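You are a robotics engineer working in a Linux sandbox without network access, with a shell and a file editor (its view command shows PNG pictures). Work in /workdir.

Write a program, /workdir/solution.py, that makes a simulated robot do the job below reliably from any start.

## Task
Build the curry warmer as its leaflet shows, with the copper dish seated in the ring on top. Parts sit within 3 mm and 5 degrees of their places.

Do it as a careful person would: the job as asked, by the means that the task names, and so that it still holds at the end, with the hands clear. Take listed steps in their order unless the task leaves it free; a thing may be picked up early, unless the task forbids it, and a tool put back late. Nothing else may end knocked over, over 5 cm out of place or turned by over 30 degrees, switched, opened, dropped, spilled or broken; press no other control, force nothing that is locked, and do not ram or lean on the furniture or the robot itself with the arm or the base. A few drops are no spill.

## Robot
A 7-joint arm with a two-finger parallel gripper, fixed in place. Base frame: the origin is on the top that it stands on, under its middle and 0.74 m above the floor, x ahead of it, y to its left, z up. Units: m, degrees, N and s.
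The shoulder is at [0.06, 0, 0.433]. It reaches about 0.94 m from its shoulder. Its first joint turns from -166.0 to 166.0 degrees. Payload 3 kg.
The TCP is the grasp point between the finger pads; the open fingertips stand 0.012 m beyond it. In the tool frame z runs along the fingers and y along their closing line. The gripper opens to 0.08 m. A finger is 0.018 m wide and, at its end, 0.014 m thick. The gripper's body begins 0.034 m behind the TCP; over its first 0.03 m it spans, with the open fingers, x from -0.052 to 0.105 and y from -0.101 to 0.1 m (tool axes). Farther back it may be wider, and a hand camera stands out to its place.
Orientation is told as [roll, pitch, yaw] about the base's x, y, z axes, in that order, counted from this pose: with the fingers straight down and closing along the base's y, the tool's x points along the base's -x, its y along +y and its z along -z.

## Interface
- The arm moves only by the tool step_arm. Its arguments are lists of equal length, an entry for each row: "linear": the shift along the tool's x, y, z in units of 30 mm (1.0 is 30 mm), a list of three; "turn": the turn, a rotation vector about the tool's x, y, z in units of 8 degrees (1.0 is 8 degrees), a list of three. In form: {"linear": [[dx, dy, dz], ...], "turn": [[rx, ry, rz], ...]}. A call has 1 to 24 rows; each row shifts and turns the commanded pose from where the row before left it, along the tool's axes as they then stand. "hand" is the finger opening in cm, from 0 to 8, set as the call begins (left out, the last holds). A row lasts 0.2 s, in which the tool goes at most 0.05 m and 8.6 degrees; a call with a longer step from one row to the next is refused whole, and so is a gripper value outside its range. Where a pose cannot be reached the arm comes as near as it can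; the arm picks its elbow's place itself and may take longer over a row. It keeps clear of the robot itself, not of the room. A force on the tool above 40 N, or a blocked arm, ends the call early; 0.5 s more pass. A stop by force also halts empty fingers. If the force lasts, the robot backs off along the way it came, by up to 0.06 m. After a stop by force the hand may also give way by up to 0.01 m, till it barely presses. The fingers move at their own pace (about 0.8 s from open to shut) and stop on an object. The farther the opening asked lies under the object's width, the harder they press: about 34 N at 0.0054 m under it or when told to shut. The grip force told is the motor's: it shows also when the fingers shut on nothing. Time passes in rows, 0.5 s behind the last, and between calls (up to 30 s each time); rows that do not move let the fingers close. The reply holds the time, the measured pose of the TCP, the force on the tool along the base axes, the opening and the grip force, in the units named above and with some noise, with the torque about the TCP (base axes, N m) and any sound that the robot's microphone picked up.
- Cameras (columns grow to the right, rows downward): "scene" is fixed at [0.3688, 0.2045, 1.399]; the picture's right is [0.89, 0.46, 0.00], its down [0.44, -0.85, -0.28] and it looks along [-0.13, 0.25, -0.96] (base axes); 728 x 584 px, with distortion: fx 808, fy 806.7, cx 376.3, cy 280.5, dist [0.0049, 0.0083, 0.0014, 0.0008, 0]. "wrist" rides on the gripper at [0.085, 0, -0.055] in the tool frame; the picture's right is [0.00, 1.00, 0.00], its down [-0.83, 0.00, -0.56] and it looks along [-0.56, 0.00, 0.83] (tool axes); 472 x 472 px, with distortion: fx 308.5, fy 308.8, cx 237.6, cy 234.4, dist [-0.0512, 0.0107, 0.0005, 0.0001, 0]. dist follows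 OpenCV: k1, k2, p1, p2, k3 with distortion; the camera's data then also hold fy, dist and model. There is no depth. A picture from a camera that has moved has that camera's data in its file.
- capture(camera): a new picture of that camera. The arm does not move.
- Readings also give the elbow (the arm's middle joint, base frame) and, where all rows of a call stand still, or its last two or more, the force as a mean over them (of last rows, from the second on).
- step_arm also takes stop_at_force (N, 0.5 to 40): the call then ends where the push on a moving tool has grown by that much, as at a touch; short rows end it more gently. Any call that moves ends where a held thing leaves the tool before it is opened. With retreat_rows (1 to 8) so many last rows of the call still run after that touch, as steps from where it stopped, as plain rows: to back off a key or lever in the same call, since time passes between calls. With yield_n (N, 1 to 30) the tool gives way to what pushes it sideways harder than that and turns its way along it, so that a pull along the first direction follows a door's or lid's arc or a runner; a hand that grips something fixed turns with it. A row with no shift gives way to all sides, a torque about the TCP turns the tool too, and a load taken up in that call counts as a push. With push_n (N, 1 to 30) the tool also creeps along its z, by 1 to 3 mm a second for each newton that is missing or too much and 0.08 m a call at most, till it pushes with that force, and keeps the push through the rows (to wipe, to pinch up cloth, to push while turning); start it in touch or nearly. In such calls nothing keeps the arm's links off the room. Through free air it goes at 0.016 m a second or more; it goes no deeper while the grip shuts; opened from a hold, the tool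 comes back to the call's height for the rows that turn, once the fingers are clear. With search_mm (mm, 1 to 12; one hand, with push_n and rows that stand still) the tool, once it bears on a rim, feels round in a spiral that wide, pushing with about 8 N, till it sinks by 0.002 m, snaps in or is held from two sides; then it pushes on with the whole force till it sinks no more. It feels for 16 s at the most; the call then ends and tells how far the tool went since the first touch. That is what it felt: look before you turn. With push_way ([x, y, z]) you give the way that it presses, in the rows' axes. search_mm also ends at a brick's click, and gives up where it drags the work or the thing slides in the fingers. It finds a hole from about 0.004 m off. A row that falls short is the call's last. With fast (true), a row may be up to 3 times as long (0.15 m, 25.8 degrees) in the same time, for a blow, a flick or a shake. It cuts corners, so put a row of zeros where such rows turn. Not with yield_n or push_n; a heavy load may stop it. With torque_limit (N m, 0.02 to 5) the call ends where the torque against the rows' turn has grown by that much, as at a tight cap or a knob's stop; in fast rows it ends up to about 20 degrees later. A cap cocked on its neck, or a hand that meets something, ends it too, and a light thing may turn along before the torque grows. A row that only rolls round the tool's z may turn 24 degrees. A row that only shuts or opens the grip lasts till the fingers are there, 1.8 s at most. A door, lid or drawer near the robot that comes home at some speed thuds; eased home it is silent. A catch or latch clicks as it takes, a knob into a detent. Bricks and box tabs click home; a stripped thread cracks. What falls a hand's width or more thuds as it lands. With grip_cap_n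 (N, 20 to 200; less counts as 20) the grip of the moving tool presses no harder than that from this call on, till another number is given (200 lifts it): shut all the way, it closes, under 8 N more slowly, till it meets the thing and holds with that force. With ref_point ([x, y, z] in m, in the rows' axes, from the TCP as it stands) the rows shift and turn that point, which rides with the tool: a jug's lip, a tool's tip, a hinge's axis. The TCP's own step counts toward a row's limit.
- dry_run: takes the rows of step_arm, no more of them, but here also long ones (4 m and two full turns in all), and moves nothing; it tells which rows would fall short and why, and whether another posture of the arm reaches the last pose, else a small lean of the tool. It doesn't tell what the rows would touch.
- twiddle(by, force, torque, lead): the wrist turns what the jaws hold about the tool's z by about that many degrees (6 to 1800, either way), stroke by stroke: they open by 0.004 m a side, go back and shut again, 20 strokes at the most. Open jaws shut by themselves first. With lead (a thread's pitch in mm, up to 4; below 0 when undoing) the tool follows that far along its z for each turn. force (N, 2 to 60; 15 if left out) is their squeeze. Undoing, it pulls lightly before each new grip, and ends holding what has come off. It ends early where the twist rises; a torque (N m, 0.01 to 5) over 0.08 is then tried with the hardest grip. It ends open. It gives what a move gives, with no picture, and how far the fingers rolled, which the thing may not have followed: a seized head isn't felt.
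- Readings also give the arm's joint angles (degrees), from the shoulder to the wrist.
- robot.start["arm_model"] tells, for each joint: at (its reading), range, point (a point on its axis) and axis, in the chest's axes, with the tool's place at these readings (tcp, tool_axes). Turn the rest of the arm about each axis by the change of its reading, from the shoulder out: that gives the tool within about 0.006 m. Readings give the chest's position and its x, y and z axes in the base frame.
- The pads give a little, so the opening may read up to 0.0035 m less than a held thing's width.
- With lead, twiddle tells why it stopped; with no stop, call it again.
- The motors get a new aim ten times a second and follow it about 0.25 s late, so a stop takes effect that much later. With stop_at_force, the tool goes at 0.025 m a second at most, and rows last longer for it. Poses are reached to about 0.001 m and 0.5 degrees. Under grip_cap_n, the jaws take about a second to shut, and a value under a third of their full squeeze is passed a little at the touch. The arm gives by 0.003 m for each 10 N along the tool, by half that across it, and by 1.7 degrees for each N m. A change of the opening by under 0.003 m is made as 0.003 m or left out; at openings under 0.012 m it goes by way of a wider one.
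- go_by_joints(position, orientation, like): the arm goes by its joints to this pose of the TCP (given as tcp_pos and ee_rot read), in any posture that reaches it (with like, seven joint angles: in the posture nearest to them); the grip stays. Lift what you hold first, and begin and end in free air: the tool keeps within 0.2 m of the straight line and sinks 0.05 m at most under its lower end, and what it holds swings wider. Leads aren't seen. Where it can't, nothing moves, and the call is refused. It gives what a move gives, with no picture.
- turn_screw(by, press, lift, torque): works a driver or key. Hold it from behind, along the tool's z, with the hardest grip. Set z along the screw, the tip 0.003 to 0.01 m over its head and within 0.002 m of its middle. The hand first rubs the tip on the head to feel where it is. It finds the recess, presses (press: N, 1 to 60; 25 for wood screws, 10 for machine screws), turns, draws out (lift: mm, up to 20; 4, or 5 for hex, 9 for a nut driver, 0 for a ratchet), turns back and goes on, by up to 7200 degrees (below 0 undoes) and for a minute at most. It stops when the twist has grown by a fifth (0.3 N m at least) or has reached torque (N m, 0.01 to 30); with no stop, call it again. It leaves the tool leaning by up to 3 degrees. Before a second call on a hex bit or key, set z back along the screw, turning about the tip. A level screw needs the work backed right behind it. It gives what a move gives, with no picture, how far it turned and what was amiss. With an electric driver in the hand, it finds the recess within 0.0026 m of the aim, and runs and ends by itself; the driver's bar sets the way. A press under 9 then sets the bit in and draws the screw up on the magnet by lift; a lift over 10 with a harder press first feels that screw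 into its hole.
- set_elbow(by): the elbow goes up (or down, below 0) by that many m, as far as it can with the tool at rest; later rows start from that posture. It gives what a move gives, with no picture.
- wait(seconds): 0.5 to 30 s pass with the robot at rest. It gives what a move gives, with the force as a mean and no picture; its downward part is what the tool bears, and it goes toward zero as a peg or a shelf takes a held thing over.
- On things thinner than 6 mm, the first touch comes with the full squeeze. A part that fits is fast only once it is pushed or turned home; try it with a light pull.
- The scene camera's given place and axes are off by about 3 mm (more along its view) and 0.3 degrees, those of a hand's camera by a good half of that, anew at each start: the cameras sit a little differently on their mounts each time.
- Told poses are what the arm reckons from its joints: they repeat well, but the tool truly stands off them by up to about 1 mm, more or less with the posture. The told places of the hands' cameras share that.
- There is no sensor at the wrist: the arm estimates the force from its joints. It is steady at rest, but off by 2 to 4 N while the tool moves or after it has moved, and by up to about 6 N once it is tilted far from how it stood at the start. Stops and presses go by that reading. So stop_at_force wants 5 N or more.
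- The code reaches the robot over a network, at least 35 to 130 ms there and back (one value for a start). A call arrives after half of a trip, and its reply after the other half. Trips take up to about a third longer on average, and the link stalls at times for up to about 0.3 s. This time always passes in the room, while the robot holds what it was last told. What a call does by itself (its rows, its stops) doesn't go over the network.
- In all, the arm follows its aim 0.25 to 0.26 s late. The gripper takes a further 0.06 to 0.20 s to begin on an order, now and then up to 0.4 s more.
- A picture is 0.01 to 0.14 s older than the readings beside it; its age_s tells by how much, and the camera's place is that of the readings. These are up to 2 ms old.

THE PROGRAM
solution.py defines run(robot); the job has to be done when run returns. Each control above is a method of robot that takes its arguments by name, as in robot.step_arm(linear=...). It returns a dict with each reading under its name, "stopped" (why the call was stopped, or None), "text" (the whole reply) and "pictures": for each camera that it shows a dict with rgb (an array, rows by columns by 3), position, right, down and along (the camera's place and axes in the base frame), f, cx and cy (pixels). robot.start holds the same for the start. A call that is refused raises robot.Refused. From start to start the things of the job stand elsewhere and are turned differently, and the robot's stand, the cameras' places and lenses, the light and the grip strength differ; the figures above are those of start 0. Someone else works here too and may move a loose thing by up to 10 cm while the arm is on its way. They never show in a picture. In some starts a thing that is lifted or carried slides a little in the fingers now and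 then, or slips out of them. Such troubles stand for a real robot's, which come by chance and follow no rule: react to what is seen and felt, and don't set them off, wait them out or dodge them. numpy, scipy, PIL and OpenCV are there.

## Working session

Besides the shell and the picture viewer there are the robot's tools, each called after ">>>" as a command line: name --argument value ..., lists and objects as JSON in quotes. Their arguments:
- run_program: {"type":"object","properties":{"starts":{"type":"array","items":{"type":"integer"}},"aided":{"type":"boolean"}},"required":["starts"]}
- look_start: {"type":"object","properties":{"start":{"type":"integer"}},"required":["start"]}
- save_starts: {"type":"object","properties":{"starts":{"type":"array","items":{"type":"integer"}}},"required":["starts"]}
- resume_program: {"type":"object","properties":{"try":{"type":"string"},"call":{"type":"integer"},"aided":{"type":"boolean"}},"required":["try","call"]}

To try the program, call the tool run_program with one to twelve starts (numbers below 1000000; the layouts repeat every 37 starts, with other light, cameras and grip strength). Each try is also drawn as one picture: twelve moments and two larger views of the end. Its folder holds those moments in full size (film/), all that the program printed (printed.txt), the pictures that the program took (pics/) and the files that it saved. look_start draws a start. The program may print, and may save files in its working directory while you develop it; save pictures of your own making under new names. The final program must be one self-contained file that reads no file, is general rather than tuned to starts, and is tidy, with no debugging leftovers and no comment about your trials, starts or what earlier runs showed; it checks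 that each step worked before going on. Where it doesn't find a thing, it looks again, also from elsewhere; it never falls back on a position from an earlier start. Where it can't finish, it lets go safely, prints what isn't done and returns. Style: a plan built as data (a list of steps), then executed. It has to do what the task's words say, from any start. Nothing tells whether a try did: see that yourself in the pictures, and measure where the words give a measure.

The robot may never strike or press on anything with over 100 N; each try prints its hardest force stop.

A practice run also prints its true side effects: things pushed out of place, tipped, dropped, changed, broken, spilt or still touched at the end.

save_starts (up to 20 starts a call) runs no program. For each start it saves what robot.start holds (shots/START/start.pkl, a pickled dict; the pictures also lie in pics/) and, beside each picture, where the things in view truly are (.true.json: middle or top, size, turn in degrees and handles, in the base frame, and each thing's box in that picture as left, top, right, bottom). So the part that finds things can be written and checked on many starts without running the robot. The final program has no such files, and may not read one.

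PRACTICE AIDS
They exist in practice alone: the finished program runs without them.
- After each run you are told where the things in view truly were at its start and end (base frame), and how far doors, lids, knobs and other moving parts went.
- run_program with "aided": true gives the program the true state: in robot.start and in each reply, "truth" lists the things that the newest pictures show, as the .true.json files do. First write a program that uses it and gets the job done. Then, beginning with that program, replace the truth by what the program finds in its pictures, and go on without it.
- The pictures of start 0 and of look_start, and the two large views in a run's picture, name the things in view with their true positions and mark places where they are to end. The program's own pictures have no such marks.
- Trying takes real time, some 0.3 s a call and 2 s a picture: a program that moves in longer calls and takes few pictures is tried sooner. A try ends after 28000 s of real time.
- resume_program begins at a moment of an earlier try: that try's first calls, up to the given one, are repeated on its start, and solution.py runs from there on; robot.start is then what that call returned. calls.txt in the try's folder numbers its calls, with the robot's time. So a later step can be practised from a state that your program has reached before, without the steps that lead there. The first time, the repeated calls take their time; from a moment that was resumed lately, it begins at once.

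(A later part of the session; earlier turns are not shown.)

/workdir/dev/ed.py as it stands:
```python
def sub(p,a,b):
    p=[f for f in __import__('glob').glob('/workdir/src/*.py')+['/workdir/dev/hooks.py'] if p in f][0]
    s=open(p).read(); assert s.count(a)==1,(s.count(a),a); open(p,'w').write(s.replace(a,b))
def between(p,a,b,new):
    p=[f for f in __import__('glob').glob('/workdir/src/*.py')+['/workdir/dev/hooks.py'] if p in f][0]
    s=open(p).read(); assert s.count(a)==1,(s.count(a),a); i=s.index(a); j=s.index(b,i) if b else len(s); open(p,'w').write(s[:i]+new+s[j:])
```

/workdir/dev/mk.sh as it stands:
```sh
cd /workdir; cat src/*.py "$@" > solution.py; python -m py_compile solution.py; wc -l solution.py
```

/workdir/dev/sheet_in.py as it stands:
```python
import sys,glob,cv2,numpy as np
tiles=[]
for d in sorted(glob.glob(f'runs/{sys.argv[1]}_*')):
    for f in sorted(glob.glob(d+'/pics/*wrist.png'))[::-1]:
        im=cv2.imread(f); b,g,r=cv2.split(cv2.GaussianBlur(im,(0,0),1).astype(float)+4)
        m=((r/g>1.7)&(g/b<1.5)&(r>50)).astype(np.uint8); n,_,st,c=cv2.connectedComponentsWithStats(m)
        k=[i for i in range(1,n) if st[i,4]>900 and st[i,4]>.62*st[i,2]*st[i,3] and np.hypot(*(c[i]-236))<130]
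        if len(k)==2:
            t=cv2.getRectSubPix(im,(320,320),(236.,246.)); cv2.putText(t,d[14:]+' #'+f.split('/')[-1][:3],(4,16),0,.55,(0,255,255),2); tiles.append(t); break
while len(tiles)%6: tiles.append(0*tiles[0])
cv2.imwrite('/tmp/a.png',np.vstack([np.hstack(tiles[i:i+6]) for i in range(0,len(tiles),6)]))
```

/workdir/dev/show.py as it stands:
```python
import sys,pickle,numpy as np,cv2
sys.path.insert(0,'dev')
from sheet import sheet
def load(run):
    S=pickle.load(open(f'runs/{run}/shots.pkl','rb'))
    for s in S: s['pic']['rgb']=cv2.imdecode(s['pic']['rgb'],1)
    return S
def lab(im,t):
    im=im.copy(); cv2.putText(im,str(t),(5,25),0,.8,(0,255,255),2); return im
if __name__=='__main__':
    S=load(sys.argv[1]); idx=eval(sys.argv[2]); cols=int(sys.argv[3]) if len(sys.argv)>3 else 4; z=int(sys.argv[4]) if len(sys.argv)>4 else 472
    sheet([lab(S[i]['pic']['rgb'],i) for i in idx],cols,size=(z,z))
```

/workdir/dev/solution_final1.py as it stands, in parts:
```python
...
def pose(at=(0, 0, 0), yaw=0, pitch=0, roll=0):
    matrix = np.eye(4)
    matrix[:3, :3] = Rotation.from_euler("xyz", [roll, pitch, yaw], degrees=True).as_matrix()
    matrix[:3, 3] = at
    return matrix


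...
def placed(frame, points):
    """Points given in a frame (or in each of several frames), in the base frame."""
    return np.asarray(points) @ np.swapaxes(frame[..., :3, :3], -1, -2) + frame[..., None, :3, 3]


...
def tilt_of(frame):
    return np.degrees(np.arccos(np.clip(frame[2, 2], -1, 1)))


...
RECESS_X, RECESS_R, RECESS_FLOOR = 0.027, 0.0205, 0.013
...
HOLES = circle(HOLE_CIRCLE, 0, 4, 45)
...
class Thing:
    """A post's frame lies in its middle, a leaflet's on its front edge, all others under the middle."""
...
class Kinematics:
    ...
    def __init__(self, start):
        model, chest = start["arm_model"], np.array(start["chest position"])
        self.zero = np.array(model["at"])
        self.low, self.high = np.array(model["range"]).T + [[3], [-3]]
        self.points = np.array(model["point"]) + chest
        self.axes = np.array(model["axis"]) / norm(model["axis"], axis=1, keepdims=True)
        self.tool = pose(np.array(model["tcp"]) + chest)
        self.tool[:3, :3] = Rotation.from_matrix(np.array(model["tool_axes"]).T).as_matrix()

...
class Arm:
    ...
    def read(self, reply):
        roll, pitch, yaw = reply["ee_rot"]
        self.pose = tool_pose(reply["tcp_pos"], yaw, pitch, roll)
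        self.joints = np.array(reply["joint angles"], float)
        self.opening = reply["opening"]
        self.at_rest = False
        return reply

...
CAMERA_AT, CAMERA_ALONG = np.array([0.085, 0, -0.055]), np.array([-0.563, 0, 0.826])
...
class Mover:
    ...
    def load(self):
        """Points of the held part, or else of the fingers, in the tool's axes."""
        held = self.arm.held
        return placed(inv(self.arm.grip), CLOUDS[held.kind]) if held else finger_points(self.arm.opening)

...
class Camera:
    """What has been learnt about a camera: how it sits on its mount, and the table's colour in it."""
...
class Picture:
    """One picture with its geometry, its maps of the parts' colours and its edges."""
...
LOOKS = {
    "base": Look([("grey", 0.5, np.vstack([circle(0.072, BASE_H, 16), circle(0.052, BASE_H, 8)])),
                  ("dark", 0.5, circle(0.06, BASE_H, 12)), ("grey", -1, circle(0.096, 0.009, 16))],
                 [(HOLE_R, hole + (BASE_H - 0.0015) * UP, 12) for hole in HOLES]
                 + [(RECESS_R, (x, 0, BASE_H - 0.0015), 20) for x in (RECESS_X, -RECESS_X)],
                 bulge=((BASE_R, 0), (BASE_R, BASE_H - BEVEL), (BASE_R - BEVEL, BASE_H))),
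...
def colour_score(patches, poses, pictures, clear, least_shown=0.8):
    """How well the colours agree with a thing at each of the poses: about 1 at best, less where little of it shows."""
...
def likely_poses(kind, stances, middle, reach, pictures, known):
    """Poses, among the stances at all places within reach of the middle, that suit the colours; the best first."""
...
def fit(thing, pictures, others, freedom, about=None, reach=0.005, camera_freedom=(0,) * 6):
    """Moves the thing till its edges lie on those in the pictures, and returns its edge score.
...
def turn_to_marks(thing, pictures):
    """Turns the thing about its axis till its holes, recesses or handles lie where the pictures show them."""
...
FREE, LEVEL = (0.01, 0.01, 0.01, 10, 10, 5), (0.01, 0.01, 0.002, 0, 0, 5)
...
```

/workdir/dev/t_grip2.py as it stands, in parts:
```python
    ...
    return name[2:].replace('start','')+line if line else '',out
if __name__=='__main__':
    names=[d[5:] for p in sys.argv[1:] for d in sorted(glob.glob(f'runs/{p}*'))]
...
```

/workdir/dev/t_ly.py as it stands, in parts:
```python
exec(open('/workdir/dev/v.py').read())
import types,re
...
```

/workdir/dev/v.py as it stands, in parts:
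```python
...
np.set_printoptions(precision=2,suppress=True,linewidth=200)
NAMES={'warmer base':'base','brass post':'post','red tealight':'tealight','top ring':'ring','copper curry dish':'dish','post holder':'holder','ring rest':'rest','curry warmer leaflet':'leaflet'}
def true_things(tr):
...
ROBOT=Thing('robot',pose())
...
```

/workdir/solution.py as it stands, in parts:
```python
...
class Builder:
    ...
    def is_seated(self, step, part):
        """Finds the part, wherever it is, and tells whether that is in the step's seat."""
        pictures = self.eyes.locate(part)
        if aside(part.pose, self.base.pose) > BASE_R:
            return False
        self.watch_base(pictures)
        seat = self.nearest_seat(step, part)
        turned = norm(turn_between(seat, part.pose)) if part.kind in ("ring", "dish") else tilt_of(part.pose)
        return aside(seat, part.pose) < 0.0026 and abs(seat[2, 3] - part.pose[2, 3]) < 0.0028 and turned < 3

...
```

View /tmp/b.png

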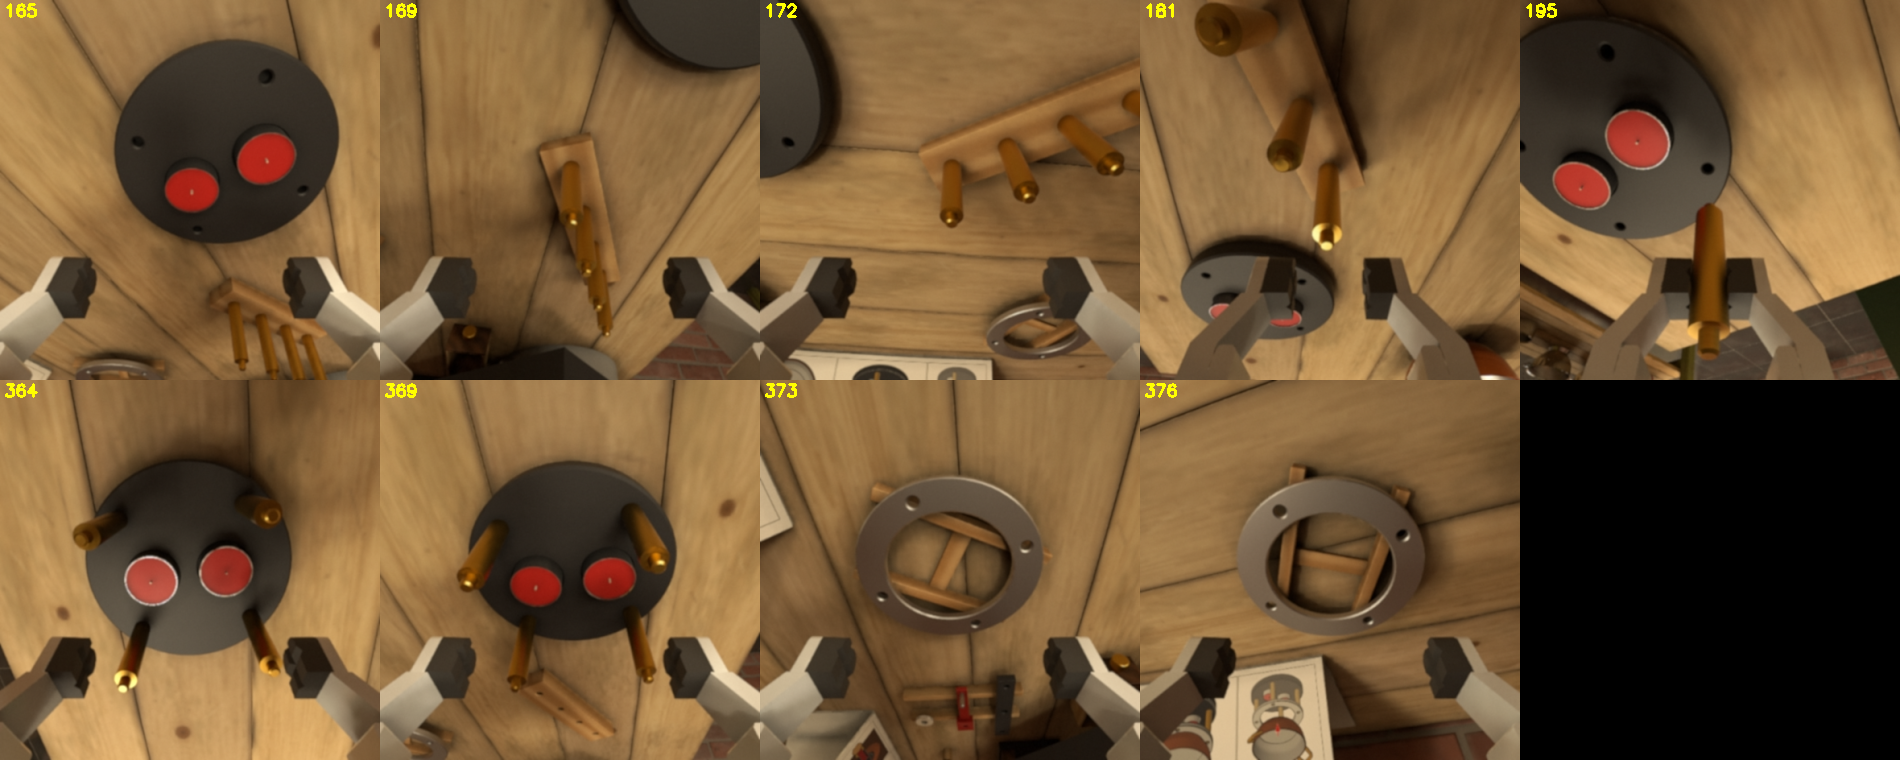

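```bash
cd /workdir && cat > dev/t_tea.py <<'E'
exec(open('dev/v.py').read())
import glob,re
def pics(d):
    cam=Camera(); out={}
    for f in sorted(glob.glob(d+'/pics/*wrist.png')):
        j=json.load(open(f[:-3]+'json')); j['rgb']=cv2.imread(f)[...,::-1].copy()
        C=pose(j['position']); C[:3,:3]=Rotation.from_matrix(np.transpose([j['right'],j['down'],j['along']])).as_matrix()
        M=pose(CAMERA_AT); M[:3,:3]=Rotation.from_matrix(np.transpose([(0,1,0),(-.826,0,-.563),CAMERA_ALONG])).as_matrix()
        out[int(f.split('/')[-1].split('_')[0])]=Picture(j,cam,C@inv(M),.08)
    return out
def aim(p,z): f=p.told; return f[:3,3]+f[:3,2]*(z-f[2,3])/f[2,2]
def setup(d):
    P=pics(d); keys=list(P)
    for i in range(5,len(keys)):
        Q=[P[k] for k in keys[i:i+3]]; a=aim(Q[0],.009)
        if norm(aim(Q[2],.009)-a)<.015: break
    b=Thing('base',next(likely_poses('base',[pose()],a,.04,Q,[ROBOT]))[0]); on=(.01,.01,.0003,0,0,5); m=(.003,.003,.003,.1,.1,.1)
    fit(b,Q,[],on,reach=.01,camera_freedom=m); turn_to_marks(b,Q); fit(b,Q,[],on,reach=.003,camera_freedom=m)
    return P,b
def report_run(d):
    P,b=setup(d); out=d[5:]
    for x in (RECESS_X,-RECESS_X):
        seat=b.pose@pose((x,0,RECESS_FLOOR)); t=Thing('tealight',seat.copy())
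        Q=[p for p in P.values() if .14<norm(p.told[:3,3]-seat[:3,3])<.26 and p.told[2,3]>.15 and colour_score(LOOKS['tealight'].patches[:1],seat,[p],[p.clear])>.9]
        posts=[Thing('post',b.pose@pose((hx,hy,.047))) for hx,hy,_ in HOLES]
        fit(t,Q,posts,FREE,reach=.004); e=fit(t,Q,posts,FREE,reach=.002)
        out+=f'  n{len(Q)} e{e:.2f} mid {(placed(inv(seat)@t.pose,[(0,0,.008)])[0]-(0,0,.008))*1e3} tilt {tilt_of(t.pose):.1f}'
    return out
if __name__=='__main__' and len(sys.argv)>1:
    np.set_printoptions(precision=1)
    from multiprocessing import Pool
    with Pool(4) as p: print(*p.map(report_run,sorted(d for a in sys.argv[1:] for d in glob.glob(f'runs/{a}*'))),sep='\n')
E
OMP_NUM_THREADS=1 python dev/t_tea.py 025 021
```

```text
021_start100  n21 e0.92 mid [ 0.2 -1.  -0.3] tilt 1.4  n14 e0.92 mid [ 0.5 -0.4 -0.9] tilt 1.8
021_start101  n15 e0.94 mid [-0.8 -0.1 -0.3] tilt 1.8  n11 e0.94 mid [-0.8 -0.1 -0.1] tilt 1.7
021_start102  n12 e0.93 mid [-0.2 -0.  -0.1] tilt 2.1  n16 e0.93 mid [-1.1 -0.3 -0.1] tilt 1.0
021_start103  n16 e0.92 mid [-0.4 -0.1 -0.2] tilt 0.9  n15 e0.94 mid [ 0.3  0.3 -0.1] tilt 0.9
021_start104  n16 e0.92 mid [-0.2  0.1 -0.1] tilt 2.1  n15 e0.93 mid [-1.2 -0.  -0.3] tilt 1.4
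021_start105  n13 e0.93 mid [-0.8  0.  -0.5] tilt 0.9  n9 e0.94 mid [-0.1 -0.2 -0.5] tilt 1.0
021_start106  n16 e0.94 mid [ 0.   0.2 -0.5] tilt 0.7  n13 e0.94 mid [ 0.1 -0.2 -0.4] tilt 1.5
021_start107  n12 e0.93 mid [ 0.4 -1.3 -0.1] tilt 1.1  n11 e0.93 mid [ 0.3 -0.4  0. ] tilt 1.2
021_start108  n16 e0.92 mid [-0.6  0.6 -0.3] tilt 1.3  n16 e0.93 mid [ 0.6 -0.3 -0.2] tilt 0.6
021_start109  n17 e0.93 mid [-0.  -0.6 -0.5] tilt 1.9  n14 e0.93 mid [-0.4  0.3 -0.5] tilt 2.0
021_start110  n17 e0.93 mid [-0.2 -0.7  0.3] tilt 3.0  n10 e0.93 mid [ 0.4 -0.1 -0.1] tilt 1.3
021_start111  n13 e0.94 mid [-0.3  0.5 -0.4] tilt 0.8  n14 e0.94 mid [-0.5  0.7 -0.2] tilt 0.8
025_start112  n17 e0.94 mid [ 0.3  0.1 -0. ] tilt 2.2  n15 e0.94 mid [0.3 0.4 0.1] tilt 2.3
025_start113  n18 e0.93 mid [-0.   0.8 -0.3] tilt 0.7  n18 e0.90 mid [ 0.5 -0.  -0.3] tilt 2.0
025_start114  n19 e0.93 mid [ 0.2 -0.3 -0.5] tilt 2.1  n15 e0.93 mid [-1.1 -0.3 -0.5] tilt 1.6
025_start115  n12 e0.93 mid [ 0.   0.6 -0.5] tilt 0.0  n7 e0.94 mid [-0.2 -0.2 -0.5] tilt 0.4
025_start116  n18 e0.92 mid [ 0.2 -0.2 -0.1] tilt 1.7  n15 e0.93 mid [-0.5 -0.1  0.1] tilt 1.7
025_start117  n17 e0.92 mid [ 0.4  0.5 -0.5] tilt 3.4  n23 e0.92 mid [-0.2 -0.4 -0.4] tilt 0.1
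025_start118  n19 e0.93 mid [ 0.6 -0.4 -0.3] tilt 1.6  n14 e0.86 mid [ 0.2  0.6 -0.1] tilt 1.7
025_start119  n17 e0.93 mid [-0.1  1.  -0.3] tilt 2.4  n18 e0.93 mid [ 0.4  0.7 -0.3] tilt 2.0
025_start120  n13 e0.93 mid [-0.4 -0.3 -0.5] tilt 2.3  n12 e0.93 mid [ 0.2  0.  -0.4] tilt 0.8
025_start121  n13 e0.94 mid [ 0.7  0.4 -0.5] tilt 2.5  n16 e0.94 mid [-0.4  0.3 -0.4] tilt 1.9
025_start122  n18 e0.90 mid [-0.1  0.3 -0.4] tilt 0.8  n16 e0.94 mid [ 0.3  0.  -0.3] tilt 1.0
025_start123  n15 e0.94 mid [-0.2 -0.6 -0.1] tilt 0.7  n19 e0.94 mid [ 0.2 -0.5 -0.2] tilt 0.4
```

```bash
cd /workdir && python - <<'E'
exec(open('dev/ed.py').read())
sub('50_','and abs(seat[2, 3] - part.pose[2, 3]) < 0.0028 and','and -0.0028 < part.pose[2, 3] - seat[2, 3] < 0.0014 and')
E
sh dev/mk.sh && cp solution.py dev/solution_final2.py
```

```text
1551 solution.py
```

>>> run_program --starts '[124,125,126,127,128,129,130,131,132,133,134,135]'

```text
start 124: the program ran to its end; ended at 567 s after 415 calls; force stops 0; side effects: none; picture: runs/026_start124/film.png
truly, at the start (base frame, m): warmer base middle [0.336, 0.458, 0.009], turned -3.0 degrees; brass post middle [0.085, 0.249, 0.047], turned 35.0 degrees; brass post middle [0.121, 0.275, 0.047], turned 35.0 degrees; brass post middle [0.156, 0.3, 0.047], turned 35.0 degrees; brass post middle [0.192, 0.326, 0.047], turned 35.0 degrees; red tealight middle [0.111, 0.562, 0.008], turned -79.0 degrees; red tealight middle [0.159, 0.509, 0.008], turned -55.0 degrees; top ring middle [-0.014, 0.447, 0.018], turned 54.0 degrees; copper curry dish middle [0.246, 0.711, 0.032], turned 52.0 degrees; ring rest middle [-0.014, 0.447, 0.007], turned 54.0 degrees; post holder middle [0.138, 0.287, 0.009], turned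 35.0 degrees; curry warmer leaflet middle [-0.018, 0.791, 0.133], turned 47.0 degrees
truly, at the end (base frame, m): warmer base middle [0.336, 0.458, 0.009], turned -3.0 degrees; brass post middle [0.289, 0.415, 0.047], turned 2.0 degrees; top ring middle [0.336, 0.458, 0.08], turned -2.0 degrees; copper curry dish middle [0.337, 0.459, 0.11], turned -2.0 degrees; post holder middle [0.14, 0.287, 0.009], turned 35.0 degrees
The curry warmer is built.

start 125: the program ran to its end; ended at 619 s after 426 calls; force stops 0; side effects: none; picture: runs/026_start125/film.png
truly, at the start (base frame, m): warmer base middle [0.549, -0.135, 0.009], turned -51.0 degrees; brass post middle [0.271, 0.013, 0.047], turned -66.0 degrees; brass post middle [0.288, -0.027, 0.047], turned -66.0 degrees; brass post middle [0.306, -0.067, 0.047], turned -66.0 degrees; brass post middle [0.324, -0.108, 0.047], turned -66.0 degrees; red tealight middle [0.419, -0.279, 0.008], turned -92.0 degrees; red tealight middle [0.692, -0.065, 0.008], turned -91.0 degrees; top ring middle [0.393, 0.096, 0.018], turned -41.0 degrees; copper curry dish middle [0.684, -0.309, 0.032], turned -121.0 degrees; post holder middle [0.297, -0.047, 0.009], turned -66.0 degrees; ring rest middle [0.393, 0.096, 0.007], turned -41.0 degrees
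truly, at the end (base frame, m): warmer base middle [0.549, -0.135, 0.009], turned -51.0 degrees; brass post middle [0.485, -0.128, 0.047], turned -56.0 degrees; brass post middle [0.542, -0.199, 0.047], turned -46.0 degrees; top ring middle [0.549, -0.136, 0.08], turned -51.0 degrees; copper curry dish middle [0.55, -0.137, 0.11], turned 129.0 degrees; post holder middle [0.296, -0.05, 0.009], turned -67.0 degrees
The curry warmer is built.

start 126: the program ran to its end; ended at 605 s after 432 calls; force stops 0; side effects: none; picture: runs/026_start126/film.png
truly, at the start (base frame, m): warmer base middle [0.463, -0.278, 0.009], turned 48.0 degrees; brass post middle [0.292, -0.089, 0.047], turned -41.0 degrees; brass post middle [0.326, -0.118, 0.047], turned -41.0 degrees; brass post middle [0.359, -0.146, 0.047], turned -41.0 degrees; brass post middle [0.392, -0.175, 0.047], turned -41.0 degrees; red tealight middle [0.56, -0.051, 0.008], turned -131.0 degrees; red tealight middle [0.682, -0.098, 0.008], turned 151.0 degrees; top ring middle [0.383, 0.028, 0.018], turned -29.0 degrees; copper curry dish middle [0.691, -0.362, 0.032], turned 11.0 degrees; post holder middle [0.342, -0.132, 0.009], turned -41.0 degrees; ring rest middle [0.383, 0.028, 0.007], turned -29.0 degrees; curry warmer leaflet middle [0.779, 0.095, 0.133], turned -45.0 degrees
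truly, at the end (base frame, m): warmer base middle [0.463, -0.278, 0.009], turned 48.0 degrees; brass post middle [0.399, -0.281, 0.047], turned -59.0 degrees; brass post middle [0.465, -0.342, 0.047], turned -27.0 degrees; top ring middle [0.463, -0.278, 0.08], turned -43.0 degrees; copper curry dish middle [0.462, -0.278, 0.11], turned 48.0 degrees; post holder middle [0.341, -0.135, 0.009], turned -42.0 degrees
tealight 2: the part is no longer where it was seen
The curry warmer is built.

start 127: the program ran to its end; ended at 608 s after 423 calls; force stops 0; side effects: none; picture: runs/026_start127/film.png
truly, at the start (base frame, m): warmer base middle [0.119, -0.477, 0.009], turned -32.0 degrees; brass post middle [0.222, -0.138, 0.047], turned -112.0 degrees; brass post middle [0.206, -0.179, 0.047], turned -112.0 degrees; brass post middle [0.189, -0.22, 0.047], turned -112.0 degrees; brass post middle [0.173, -0.261, 0.047], turned -112.0 degrees; red tealight middle [0.464, -0.376, 0.008], turned 137.0 degrees; red tealight middle [0.336, -0.126, 0.008], turned 27.0 degrees; top ring middle [0.425, -0.25, 0.018], turned -90.0 degrees; copper curry dish middle [0.376, -0.603, 0.032], turned 115.0 degrees; post holder middle [0.198, -0.199, 0.009], turned -112.0 degrees
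truly, at the end (base frame, m): warmer base middle [0.119, -0.477, 0.009], turned -32.0 degrees; brass post middle [0.104, -0.415, 0.047], turned -90.0 degrees; top ring middle [0.119, -0.476, 0.08], turned -122.0 degrees; copper curry dish middle [0.118, -0.477, 0.11], turned 148.0 degrees
The curry warmer is built.

start 128: the program ran to its end; ended at 574 s after 413 calls; force stops 0; side effects: none; picture: runs/026_start128/film.png
truly, at the start (base frame, m): warmer base middle [0.314, -0.498, 0.009], turned 175.0 degrees; brass post middle [0.232, -0.199, 0.047], turned -86.0 degrees; brass post middle [0.235, -0.243, 0.047], turned -86.0 degrees; brass post middle [0.238, -0.287, 0.047], turned -86.0 degrees; brass post middle [0.241, -0.331, 0.047], turned -86.0 degrees; red tealight middle [0.176, -0.531, 0.008], turned 68.0 degrees; red tealight middle [0.452, -0.493, 0.008], turned 119.0 degrees; top ring middle [0.396, -0.313, 0.018], turned -95.0 degrees; copper curry dish middle [0.337, -0.734, 0.032], turned -59.0 degrees; post holder middle [0.237, -0.265, 0.009], turned -86.0 degrees; ring rest middle [0.396, -0.313, 0.007], turned -95.0 degrees; curry warmer leaflet middle [0.622, -0.497, 0.133], turned -89.0 degrees; mill drawer middle [0.21, -0.038, 0.018], turned -90.0 degrees; bridge bar middle [0.34, -0.005, 0.018], turned -90.0 degrees
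truly, at the end (base frame, m): warmer base middle [0.314, -0.498, 0.009], turned 175.0 degrees; brass post middle [0.272, -0.45, 0.047], turned -94.0 degrees; brass post middle [0.265, -0.54, 0.047], turned -131.0 degrees; top ring middle [0.314, -0.499, 0.08], turned -95.0 degrees; copper curry dish middle [0.316, -0.499, 0.11], turned -5.0 degrees; post holder middle [0.238, -0.264, 0.009], turned -86.0 degrees
The curry warmer is built.

start 129: the program ran to its end; ended at 599 s after 440 calls; force stops 0; side effects: none; picture: runs/026_start129/film.png
truly, at the start (base frame, m): warmer base middle [0.483, -0.241, 0.009], turned 133.0 degrees; brass post middle [0.323, 0.0, 0.047], turned -14.0 degrees; brass post middle [0.366, -0.01, 0.047], turned -14.0 degrees; brass post middle [0.409, -0.02, 0.047], turned -14.0 degrees; brass post middle [0.452, -0.031, 0.047], turned -14.0 degrees; red tealight middle [0.319, -0.169, 0.008], turned -121.0 degrees; red tealight middle [0.565, -0.086, 0.008], turned -147.0 degrees; top ring middle [0.513, 0.089, 0.018], turned -45.0 degrees; copper curry dish middle [0.669, -0.388, 0.032], turned -170.0 degrees; ring rest middle [0.513, 0.089, 0.007], turned -45.0 degrees; curry warmer leaflet middle [0.769, 0.103, 0.133], turned -45.0 degrees; post holder middle [0.387, -0.015, 0.009], turned -14.0 degrees; red crank middle [0.285, 0.273, 0.025], turned -45.0 degrees; mill parts rest middle [0.283, 0.276, 0.007], turned -45.0 degrees; bridge bar middle [0.244, 0.237, 0.018], turned -45.0 degrees; nylon washer middle [0.304, 0.34, 0.016], turned -45.0 degrees
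truly, at the end (base frame, m): warmer base middle [0.483, -0.241, 0.009], turned 133.0 degrees; brass post middle [0.419, -0.239, 0.047], turned -31.0 degrees; top ring middle [0.483, -0.241, 0.08], turned -47.0 degrees; copper curry dish middle [0.481, -0.241, 0.11], turned 133.0 degrees
post 1: the part has left the fingers
The curry warmer is built.

start 130: the program ran to its end; ended at 620 s after 448 calls; force stops 0; side effects: none; picture: runs/026_start130/film.png
truly, at the start (base frame, m): warmer base middle [0.483, 0.232, 0.009], turned -7.0 degrees; brass post middle [0.164, 0.174, 0.047], turned 32.0 degrees; brass post middle [0.201, 0.197, 0.047], turned 32.0 degrees; brass post middle [0.238, 0.221, 0.047], turned 32.0 degrees; brass post middle [0.275, 0.244, 0.047], turned 32.0 degrees; red tealight middle [0.535, 0.072, 0.008], turned -2.0 degrees; red tealight middle [0.391, 0.366, 0.008], turned 176.0 degrees; top ring middle [0.217, 0.405, 0.018], turned -1.0 degrees; copper curry dish middle [0.67, 0.261, 0.032], turned -91.0 degrees; curry warmer leaflet middle [0.537, 0.576, 0.133], turned 1.0 degrees; post holder middle [0.22, 0.209, 0.009], turned 32.0 degrees; ring rest middle [0.217, 0.405, 0.007], turned -1.0 degrees
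truly, at the end (base frame, m): warmer base middle [0.483, 0.232, 0.009], turned -7.0 degrees; brass post middle [0.433, 0.192, 0.047], turned 44.0 degrees; brass post middle [0.522, 0.182, 0.047], turned 3.0 degrees; top ring middle [0.483, 0.232, 0.08], turned -6.0 degrees; copper curry dish middle [0.484, 0.232, 0.11], turned -6.0 degrees; post holder middle [0.257, 0.208, 0.009], turned 32.0 degrees
The curry warmer is built.

start 131: the program ran to its end; ended at 687 s after 512 calls; force stops 0; side effects: none; picture: runs/026_start131/film.png
truly, at the start (base frame, m): warmer base middle [0.149, 0.62, 0.009], turned 34.0 degrees; brass post middle [0.118, 0.263, 0.047], turned 56.0 degrees; brass post middle [0.143, 0.3, 0.047], turned 56.0 degrees; brass post middle [0.167, 0.336, 0.047], turned 56.0 degrees; brass post middle [0.192, 0.373, 0.047], turned 56.0 degrees; red tealight middle [0.066, 0.342, 0.008], turned 176.0 degrees; top ring middle [-0.013, 0.506, 0.018], turned 45.0 degrees; copper curry dish middle [0.379, 0.75, 0.032], turned 6.0 degrees; post holder middle [0.155, 0.318, 0.009], turned 56.0 degrees; ring rest middle [-0.013, 0.506, 0.007], turned 45.0 degrees; curry warmer leaflet middle [-0.033, 0.773, 0.133], turned 45.0 degrees
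truly, at the end (base frame, m): warmer base middle [0.149, 0.62, 0.009], turned 34.0 degrees; brass post middle [0.212, 0.607, 0.047], turned -11.0 degrees; brass post middle [0.137, 0.557, 0.047], turned 94.0 degrees; top ring middle [0.15, 0.62, 0.08], turned 34.0 degrees; copper curry dish middle [0.149, 0.621, 0.11], turned 34.0 degrees; post holder middle [0.154, 0.319, 0.009], turned 56.0 degrees
The curry warmer is built.

start 132: the program ran to its end; ended at 566 s after 414 calls; force stops 0; side effects: none; picture: runs/026_start132/film.png
truly, at the start (base frame, m): warmer base middle [0.377, -0.069, 0.009], turned -134.0 degrees; brass post middle [0.454, 0.249, 0.047], turned -123.0 degrees; brass post middle [0.43, 0.212, 0.047], turned -123.0 degrees; brass post middle [0.406, 0.175, 0.047], turned -123.0 degrees; brass post middle [0.382, 0.138, 0.047], turned -123.0 degrees; red tealight middle [0.484, 0.142, 0.008], turned -62.0 degrees; red tealight middle [0.312, 0.084, 0.008], turned 147.0 degrees; top ring middle [0.587, -0.006, 0.018], turned -140.0 degrees; copper curry dish middle [0.226, -0.248, 0.032], turned 43.0 degrees; post holder middle [0.418, 0.194, 0.009], turned -123.0 degrees; mill drawer middle [0.616, 0.319, 0.018], turned -135.0 degrees
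truly, at the end (base frame, m): warmer base middle [0.377, -0.069, 0.009], turned -134.0 degrees; brass post middle [0.377, -0.005, 0.047], turned -143.0 degrees; top ring middle [0.378, -0.069, 0.08], turned 136.0 degrees; copper curry dish middle [0.377, -0.069, 0.11], turned 46.0 degrees; curry warmer leaflet middle [0.605, -0.271, 0.133], turned -136.0 degrees
The curry warmer is built.

start 133: the program ran to its end; ended at 576 s after 414 calls; force stops 0; side effects: none; picture: runs/026_start133/film.png
truly, at the start (base frame, m): warmer base middle [0.108, -0.578, 0.009], turned 175.0 degrees; brass post middle [0.226, -0.23, 0.047], turned -94.0 degrees; brass post middle [0.223, -0.274, 0.047], turned -94.0 degrees; brass post middle [0.22, -0.318, 0.047], turned -94.0 degrees; brass post middle [0.217, -0.362, 0.047], turned -94.0 degrees; red tealight middle [0.243, -0.57, 0.008], turned -59.0 degrees; red tealight middle [0.091, -0.286, 0.008], turned 27.0 degrees; top ring middle [0.355, -0.368, 0.018], turned -97.0 degrees; copper curry dish middle [0.336, -0.759, 0.032], turned -79.0 degrees; post holder middle [0.221, -0.296, 0.009], turned -94.0 degrees
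truly, at the end (base frame, m): warmer base middle [0.108, -0.578, 0.009], turned 175.0 degrees; brass post middle [0.157, -0.537, 0.047], turned -113.0 degrees; brass post middle [0.067, -0.529, 0.047], turned -124.0 degrees; top ring middle [0.107, -0.579, 0.08], turned -95.0 degrees; copper curry dish middle [0.108, -0.579, 0.11], turned 175.0 degrees; post holder middle [0.219, -0.297, 0.009], turned -94.0 degrees
The curry warmer is built.

start 134: the program ran to its end; ended at 646 s after 458 calls; force stops 0; side effects: none; picture: runs/026_start134/film.png
truly, at the start (base frame, m): warmer base middle [0.103, -0.379, 0.009], turned -170.0 degrees; brass post middle [0.183, -0.118, 0.047], turned -99.0 degrees; brass post middle [0.176, -0.162, 0.047], turned -99.0 degrees; brass post middle [0.169, -0.205, 0.047], turned -99.0 degrees; brass post middle [0.162, -0.248, 0.047], turned -99.0 degrees; red tealight middle [0.351, -0.297, 0.008], turned -117.0 degrees; red tealight middle [0.415, -0.38, 0.008], turned -131.0 degrees; top ring middle [0.324, -0.119, 0.018], turned -89.0 degrees; copper curry dish middle [0.344, -0.55, 0.032], turned -43.0 degrees
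truly, at the end (base frame, m): warmer base middle [0.103, -0.379, 0.009], turned -170.0 degrees; brass post middle [0.051, -0.341, 0.047], turned 83.0 degrees; brass post middle [0.156, -0.416, 0.047], turned -113.0 degrees; brass post middle [0.067, -0.43, 0.047], turned -133.0 degrees; red tealight middle [0.077, -0.382, 0.021], turned -127.0 degrees; top ring middle [0.103, -0.378, 0.08], turned -170.0 degrees; copper curry dish middle [0.102, -0.379, 0.11], turned 10.0 degrees; post holder middle [0.171, -0.184, 0.009], turned -100.0 degrees
post 1: the part has left the fingers
The curry warmer is built.

start 135: the program ran to its end; ended at 558 s after 414 calls; force stops 0; side effects: none; picture: runs/026_start135/film.png
truly, at the start (base frame, m): warmer base middle [0.229, 0.437, 0.009], turned 126.0 degrees; brass post middle [-0.023, 0.287, 0.047], turned 46.0 degrees; brass post middle [0.007, 0.319, 0.047], turned 46.0 degrees; brass post middle [0.037, 0.351, 0.047], turned 46.0 degrees; brass post middle [0.068, 0.382, 0.047], turned 46.0 degrees; red tealight middle [0.034, 0.632, 0.008], turned 150.0 degrees; red tealight middle [-0.004, 0.563, 0.008], turned -93.0 degrees; top ring middle [-0.09, 0.42, 0.018], turned 70.0 degrees; copper curry dish middle [0.315, 0.649, 0.032], turned 137.0 degrees; curry warmer leaflet middle [-0.091, 0.727, 0.133], turned 45.0 degrees; ring rest middle [-0.09, 0.42, 0.007], turned 70.0 degrees; post holder middle [0.022, 0.335, 0.009], turned 46.0 degrees; red crank middle [-0.273, 0.215, 0.025], turned 45.0 degrees; mill parts rest middle [-0.276, 0.212, 0.007], turned 45.0 degrees; nylon washer middle [-0.339, 0.233, 0.016], turned 45.0 degrees; bridge bar middle [-0.237, 0.173, 0.018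], turned 45.0 degrees
truly, at the end (base frame, m): warmer base middle [0.229, 0.437, 0.009], turned 126.0 degrees; brass post middle [0.219, 0.374, 0.047], turned 41.0 degrees; top ring middle [0.229, 0.437, 0.08], turned 36.0 degrees; copper curry dish middle [0.229, 0.438, 0.11], turned 125.0 degrees
The curry warmer is built.
```

```bash
cd /workdir && cmp solution.py dev/solution_final2.py && echo same && OMP_NUM_THREADS=1 python dev/t_tea.py 026 2>&1 | tail -40; python dev/sheet_in.py 026; ls
```

```text
same
026_start124  n13 e0.92 mid [-0.2  0.7 -0.3] tilt 2.2  n18 e0.93 mid [-0.9  0.2 -0.2] tilt 1.9
026_start125  n17 e0.93 mid [-1.1 -0.3 -0.2] tilt 1.2  n17 e0.94 mid [-0.6  0.8 -0.4] tilt 0.9
026_start126  n17 e0.94 mid [ 0.6  0.9 -0.3] tilt 1.5  n19 e0.93 mid [-0.  -0.1 -0.4] tilt 1.8
026_start127  n14 e0.93 mid [-0.2  0.8 -0.3] tilt 1.7  n19 e0.92 mid [-0.8  0.  -0.2] tilt 0.6
026_start128  n16 e0.93 mid [-0.4  0.4 -0.7] tilt 1.6  n18 e0.93 mid [ 0.1 -0.3 -0.7] tilt 0.7
026_start129  n16 e0.94 mid [-0.   0.  -0.4] tilt 0.9  n17 e0.94 mid [ 0.7 -0.4 -0.2] tilt 0.9
026_start130  n18 e0.93 mid [ 0.1  0.9 -0.2] tilt 2.2  n17 e0.93 mid [-0.3  0.9 -0.3] tilt 0.9
026_start131  n15 e0.93 mid [-0.4  1.   0.2] tilt 1.6  n15 e0.94 mid [-0.5  0.2 -0.1] tilt 0.6
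026_start132  n14 e0.93 mid [-0.2  0.7 -0.1] tilt 1.5  n17 e0.93 mid [ 1.   0.1 -0.2] tilt 0.4
026_start133  n16 e0.92 mid [ 0.   0.6 -0.5] tilt 1.2  n17 e0.92 mid [ 0.9  0.4 -0.5] tilt 1.6
026_start134  n21 e0.94 mid [ 0.2  0.3 -0.2] tilt 0.9  n17 e0.94 mid [ 0.5  1.  -0. ] tilt 1.8
026_start135  n14 e0.94 mid [-0.7 -0.1 -0.3] tilt 1.0  n9 e0.94 mid [-0.7 -0.3 -0.3] tilt 1.3
__pycache__
dev
pics
runs
shots
solution.py
src
start0
```

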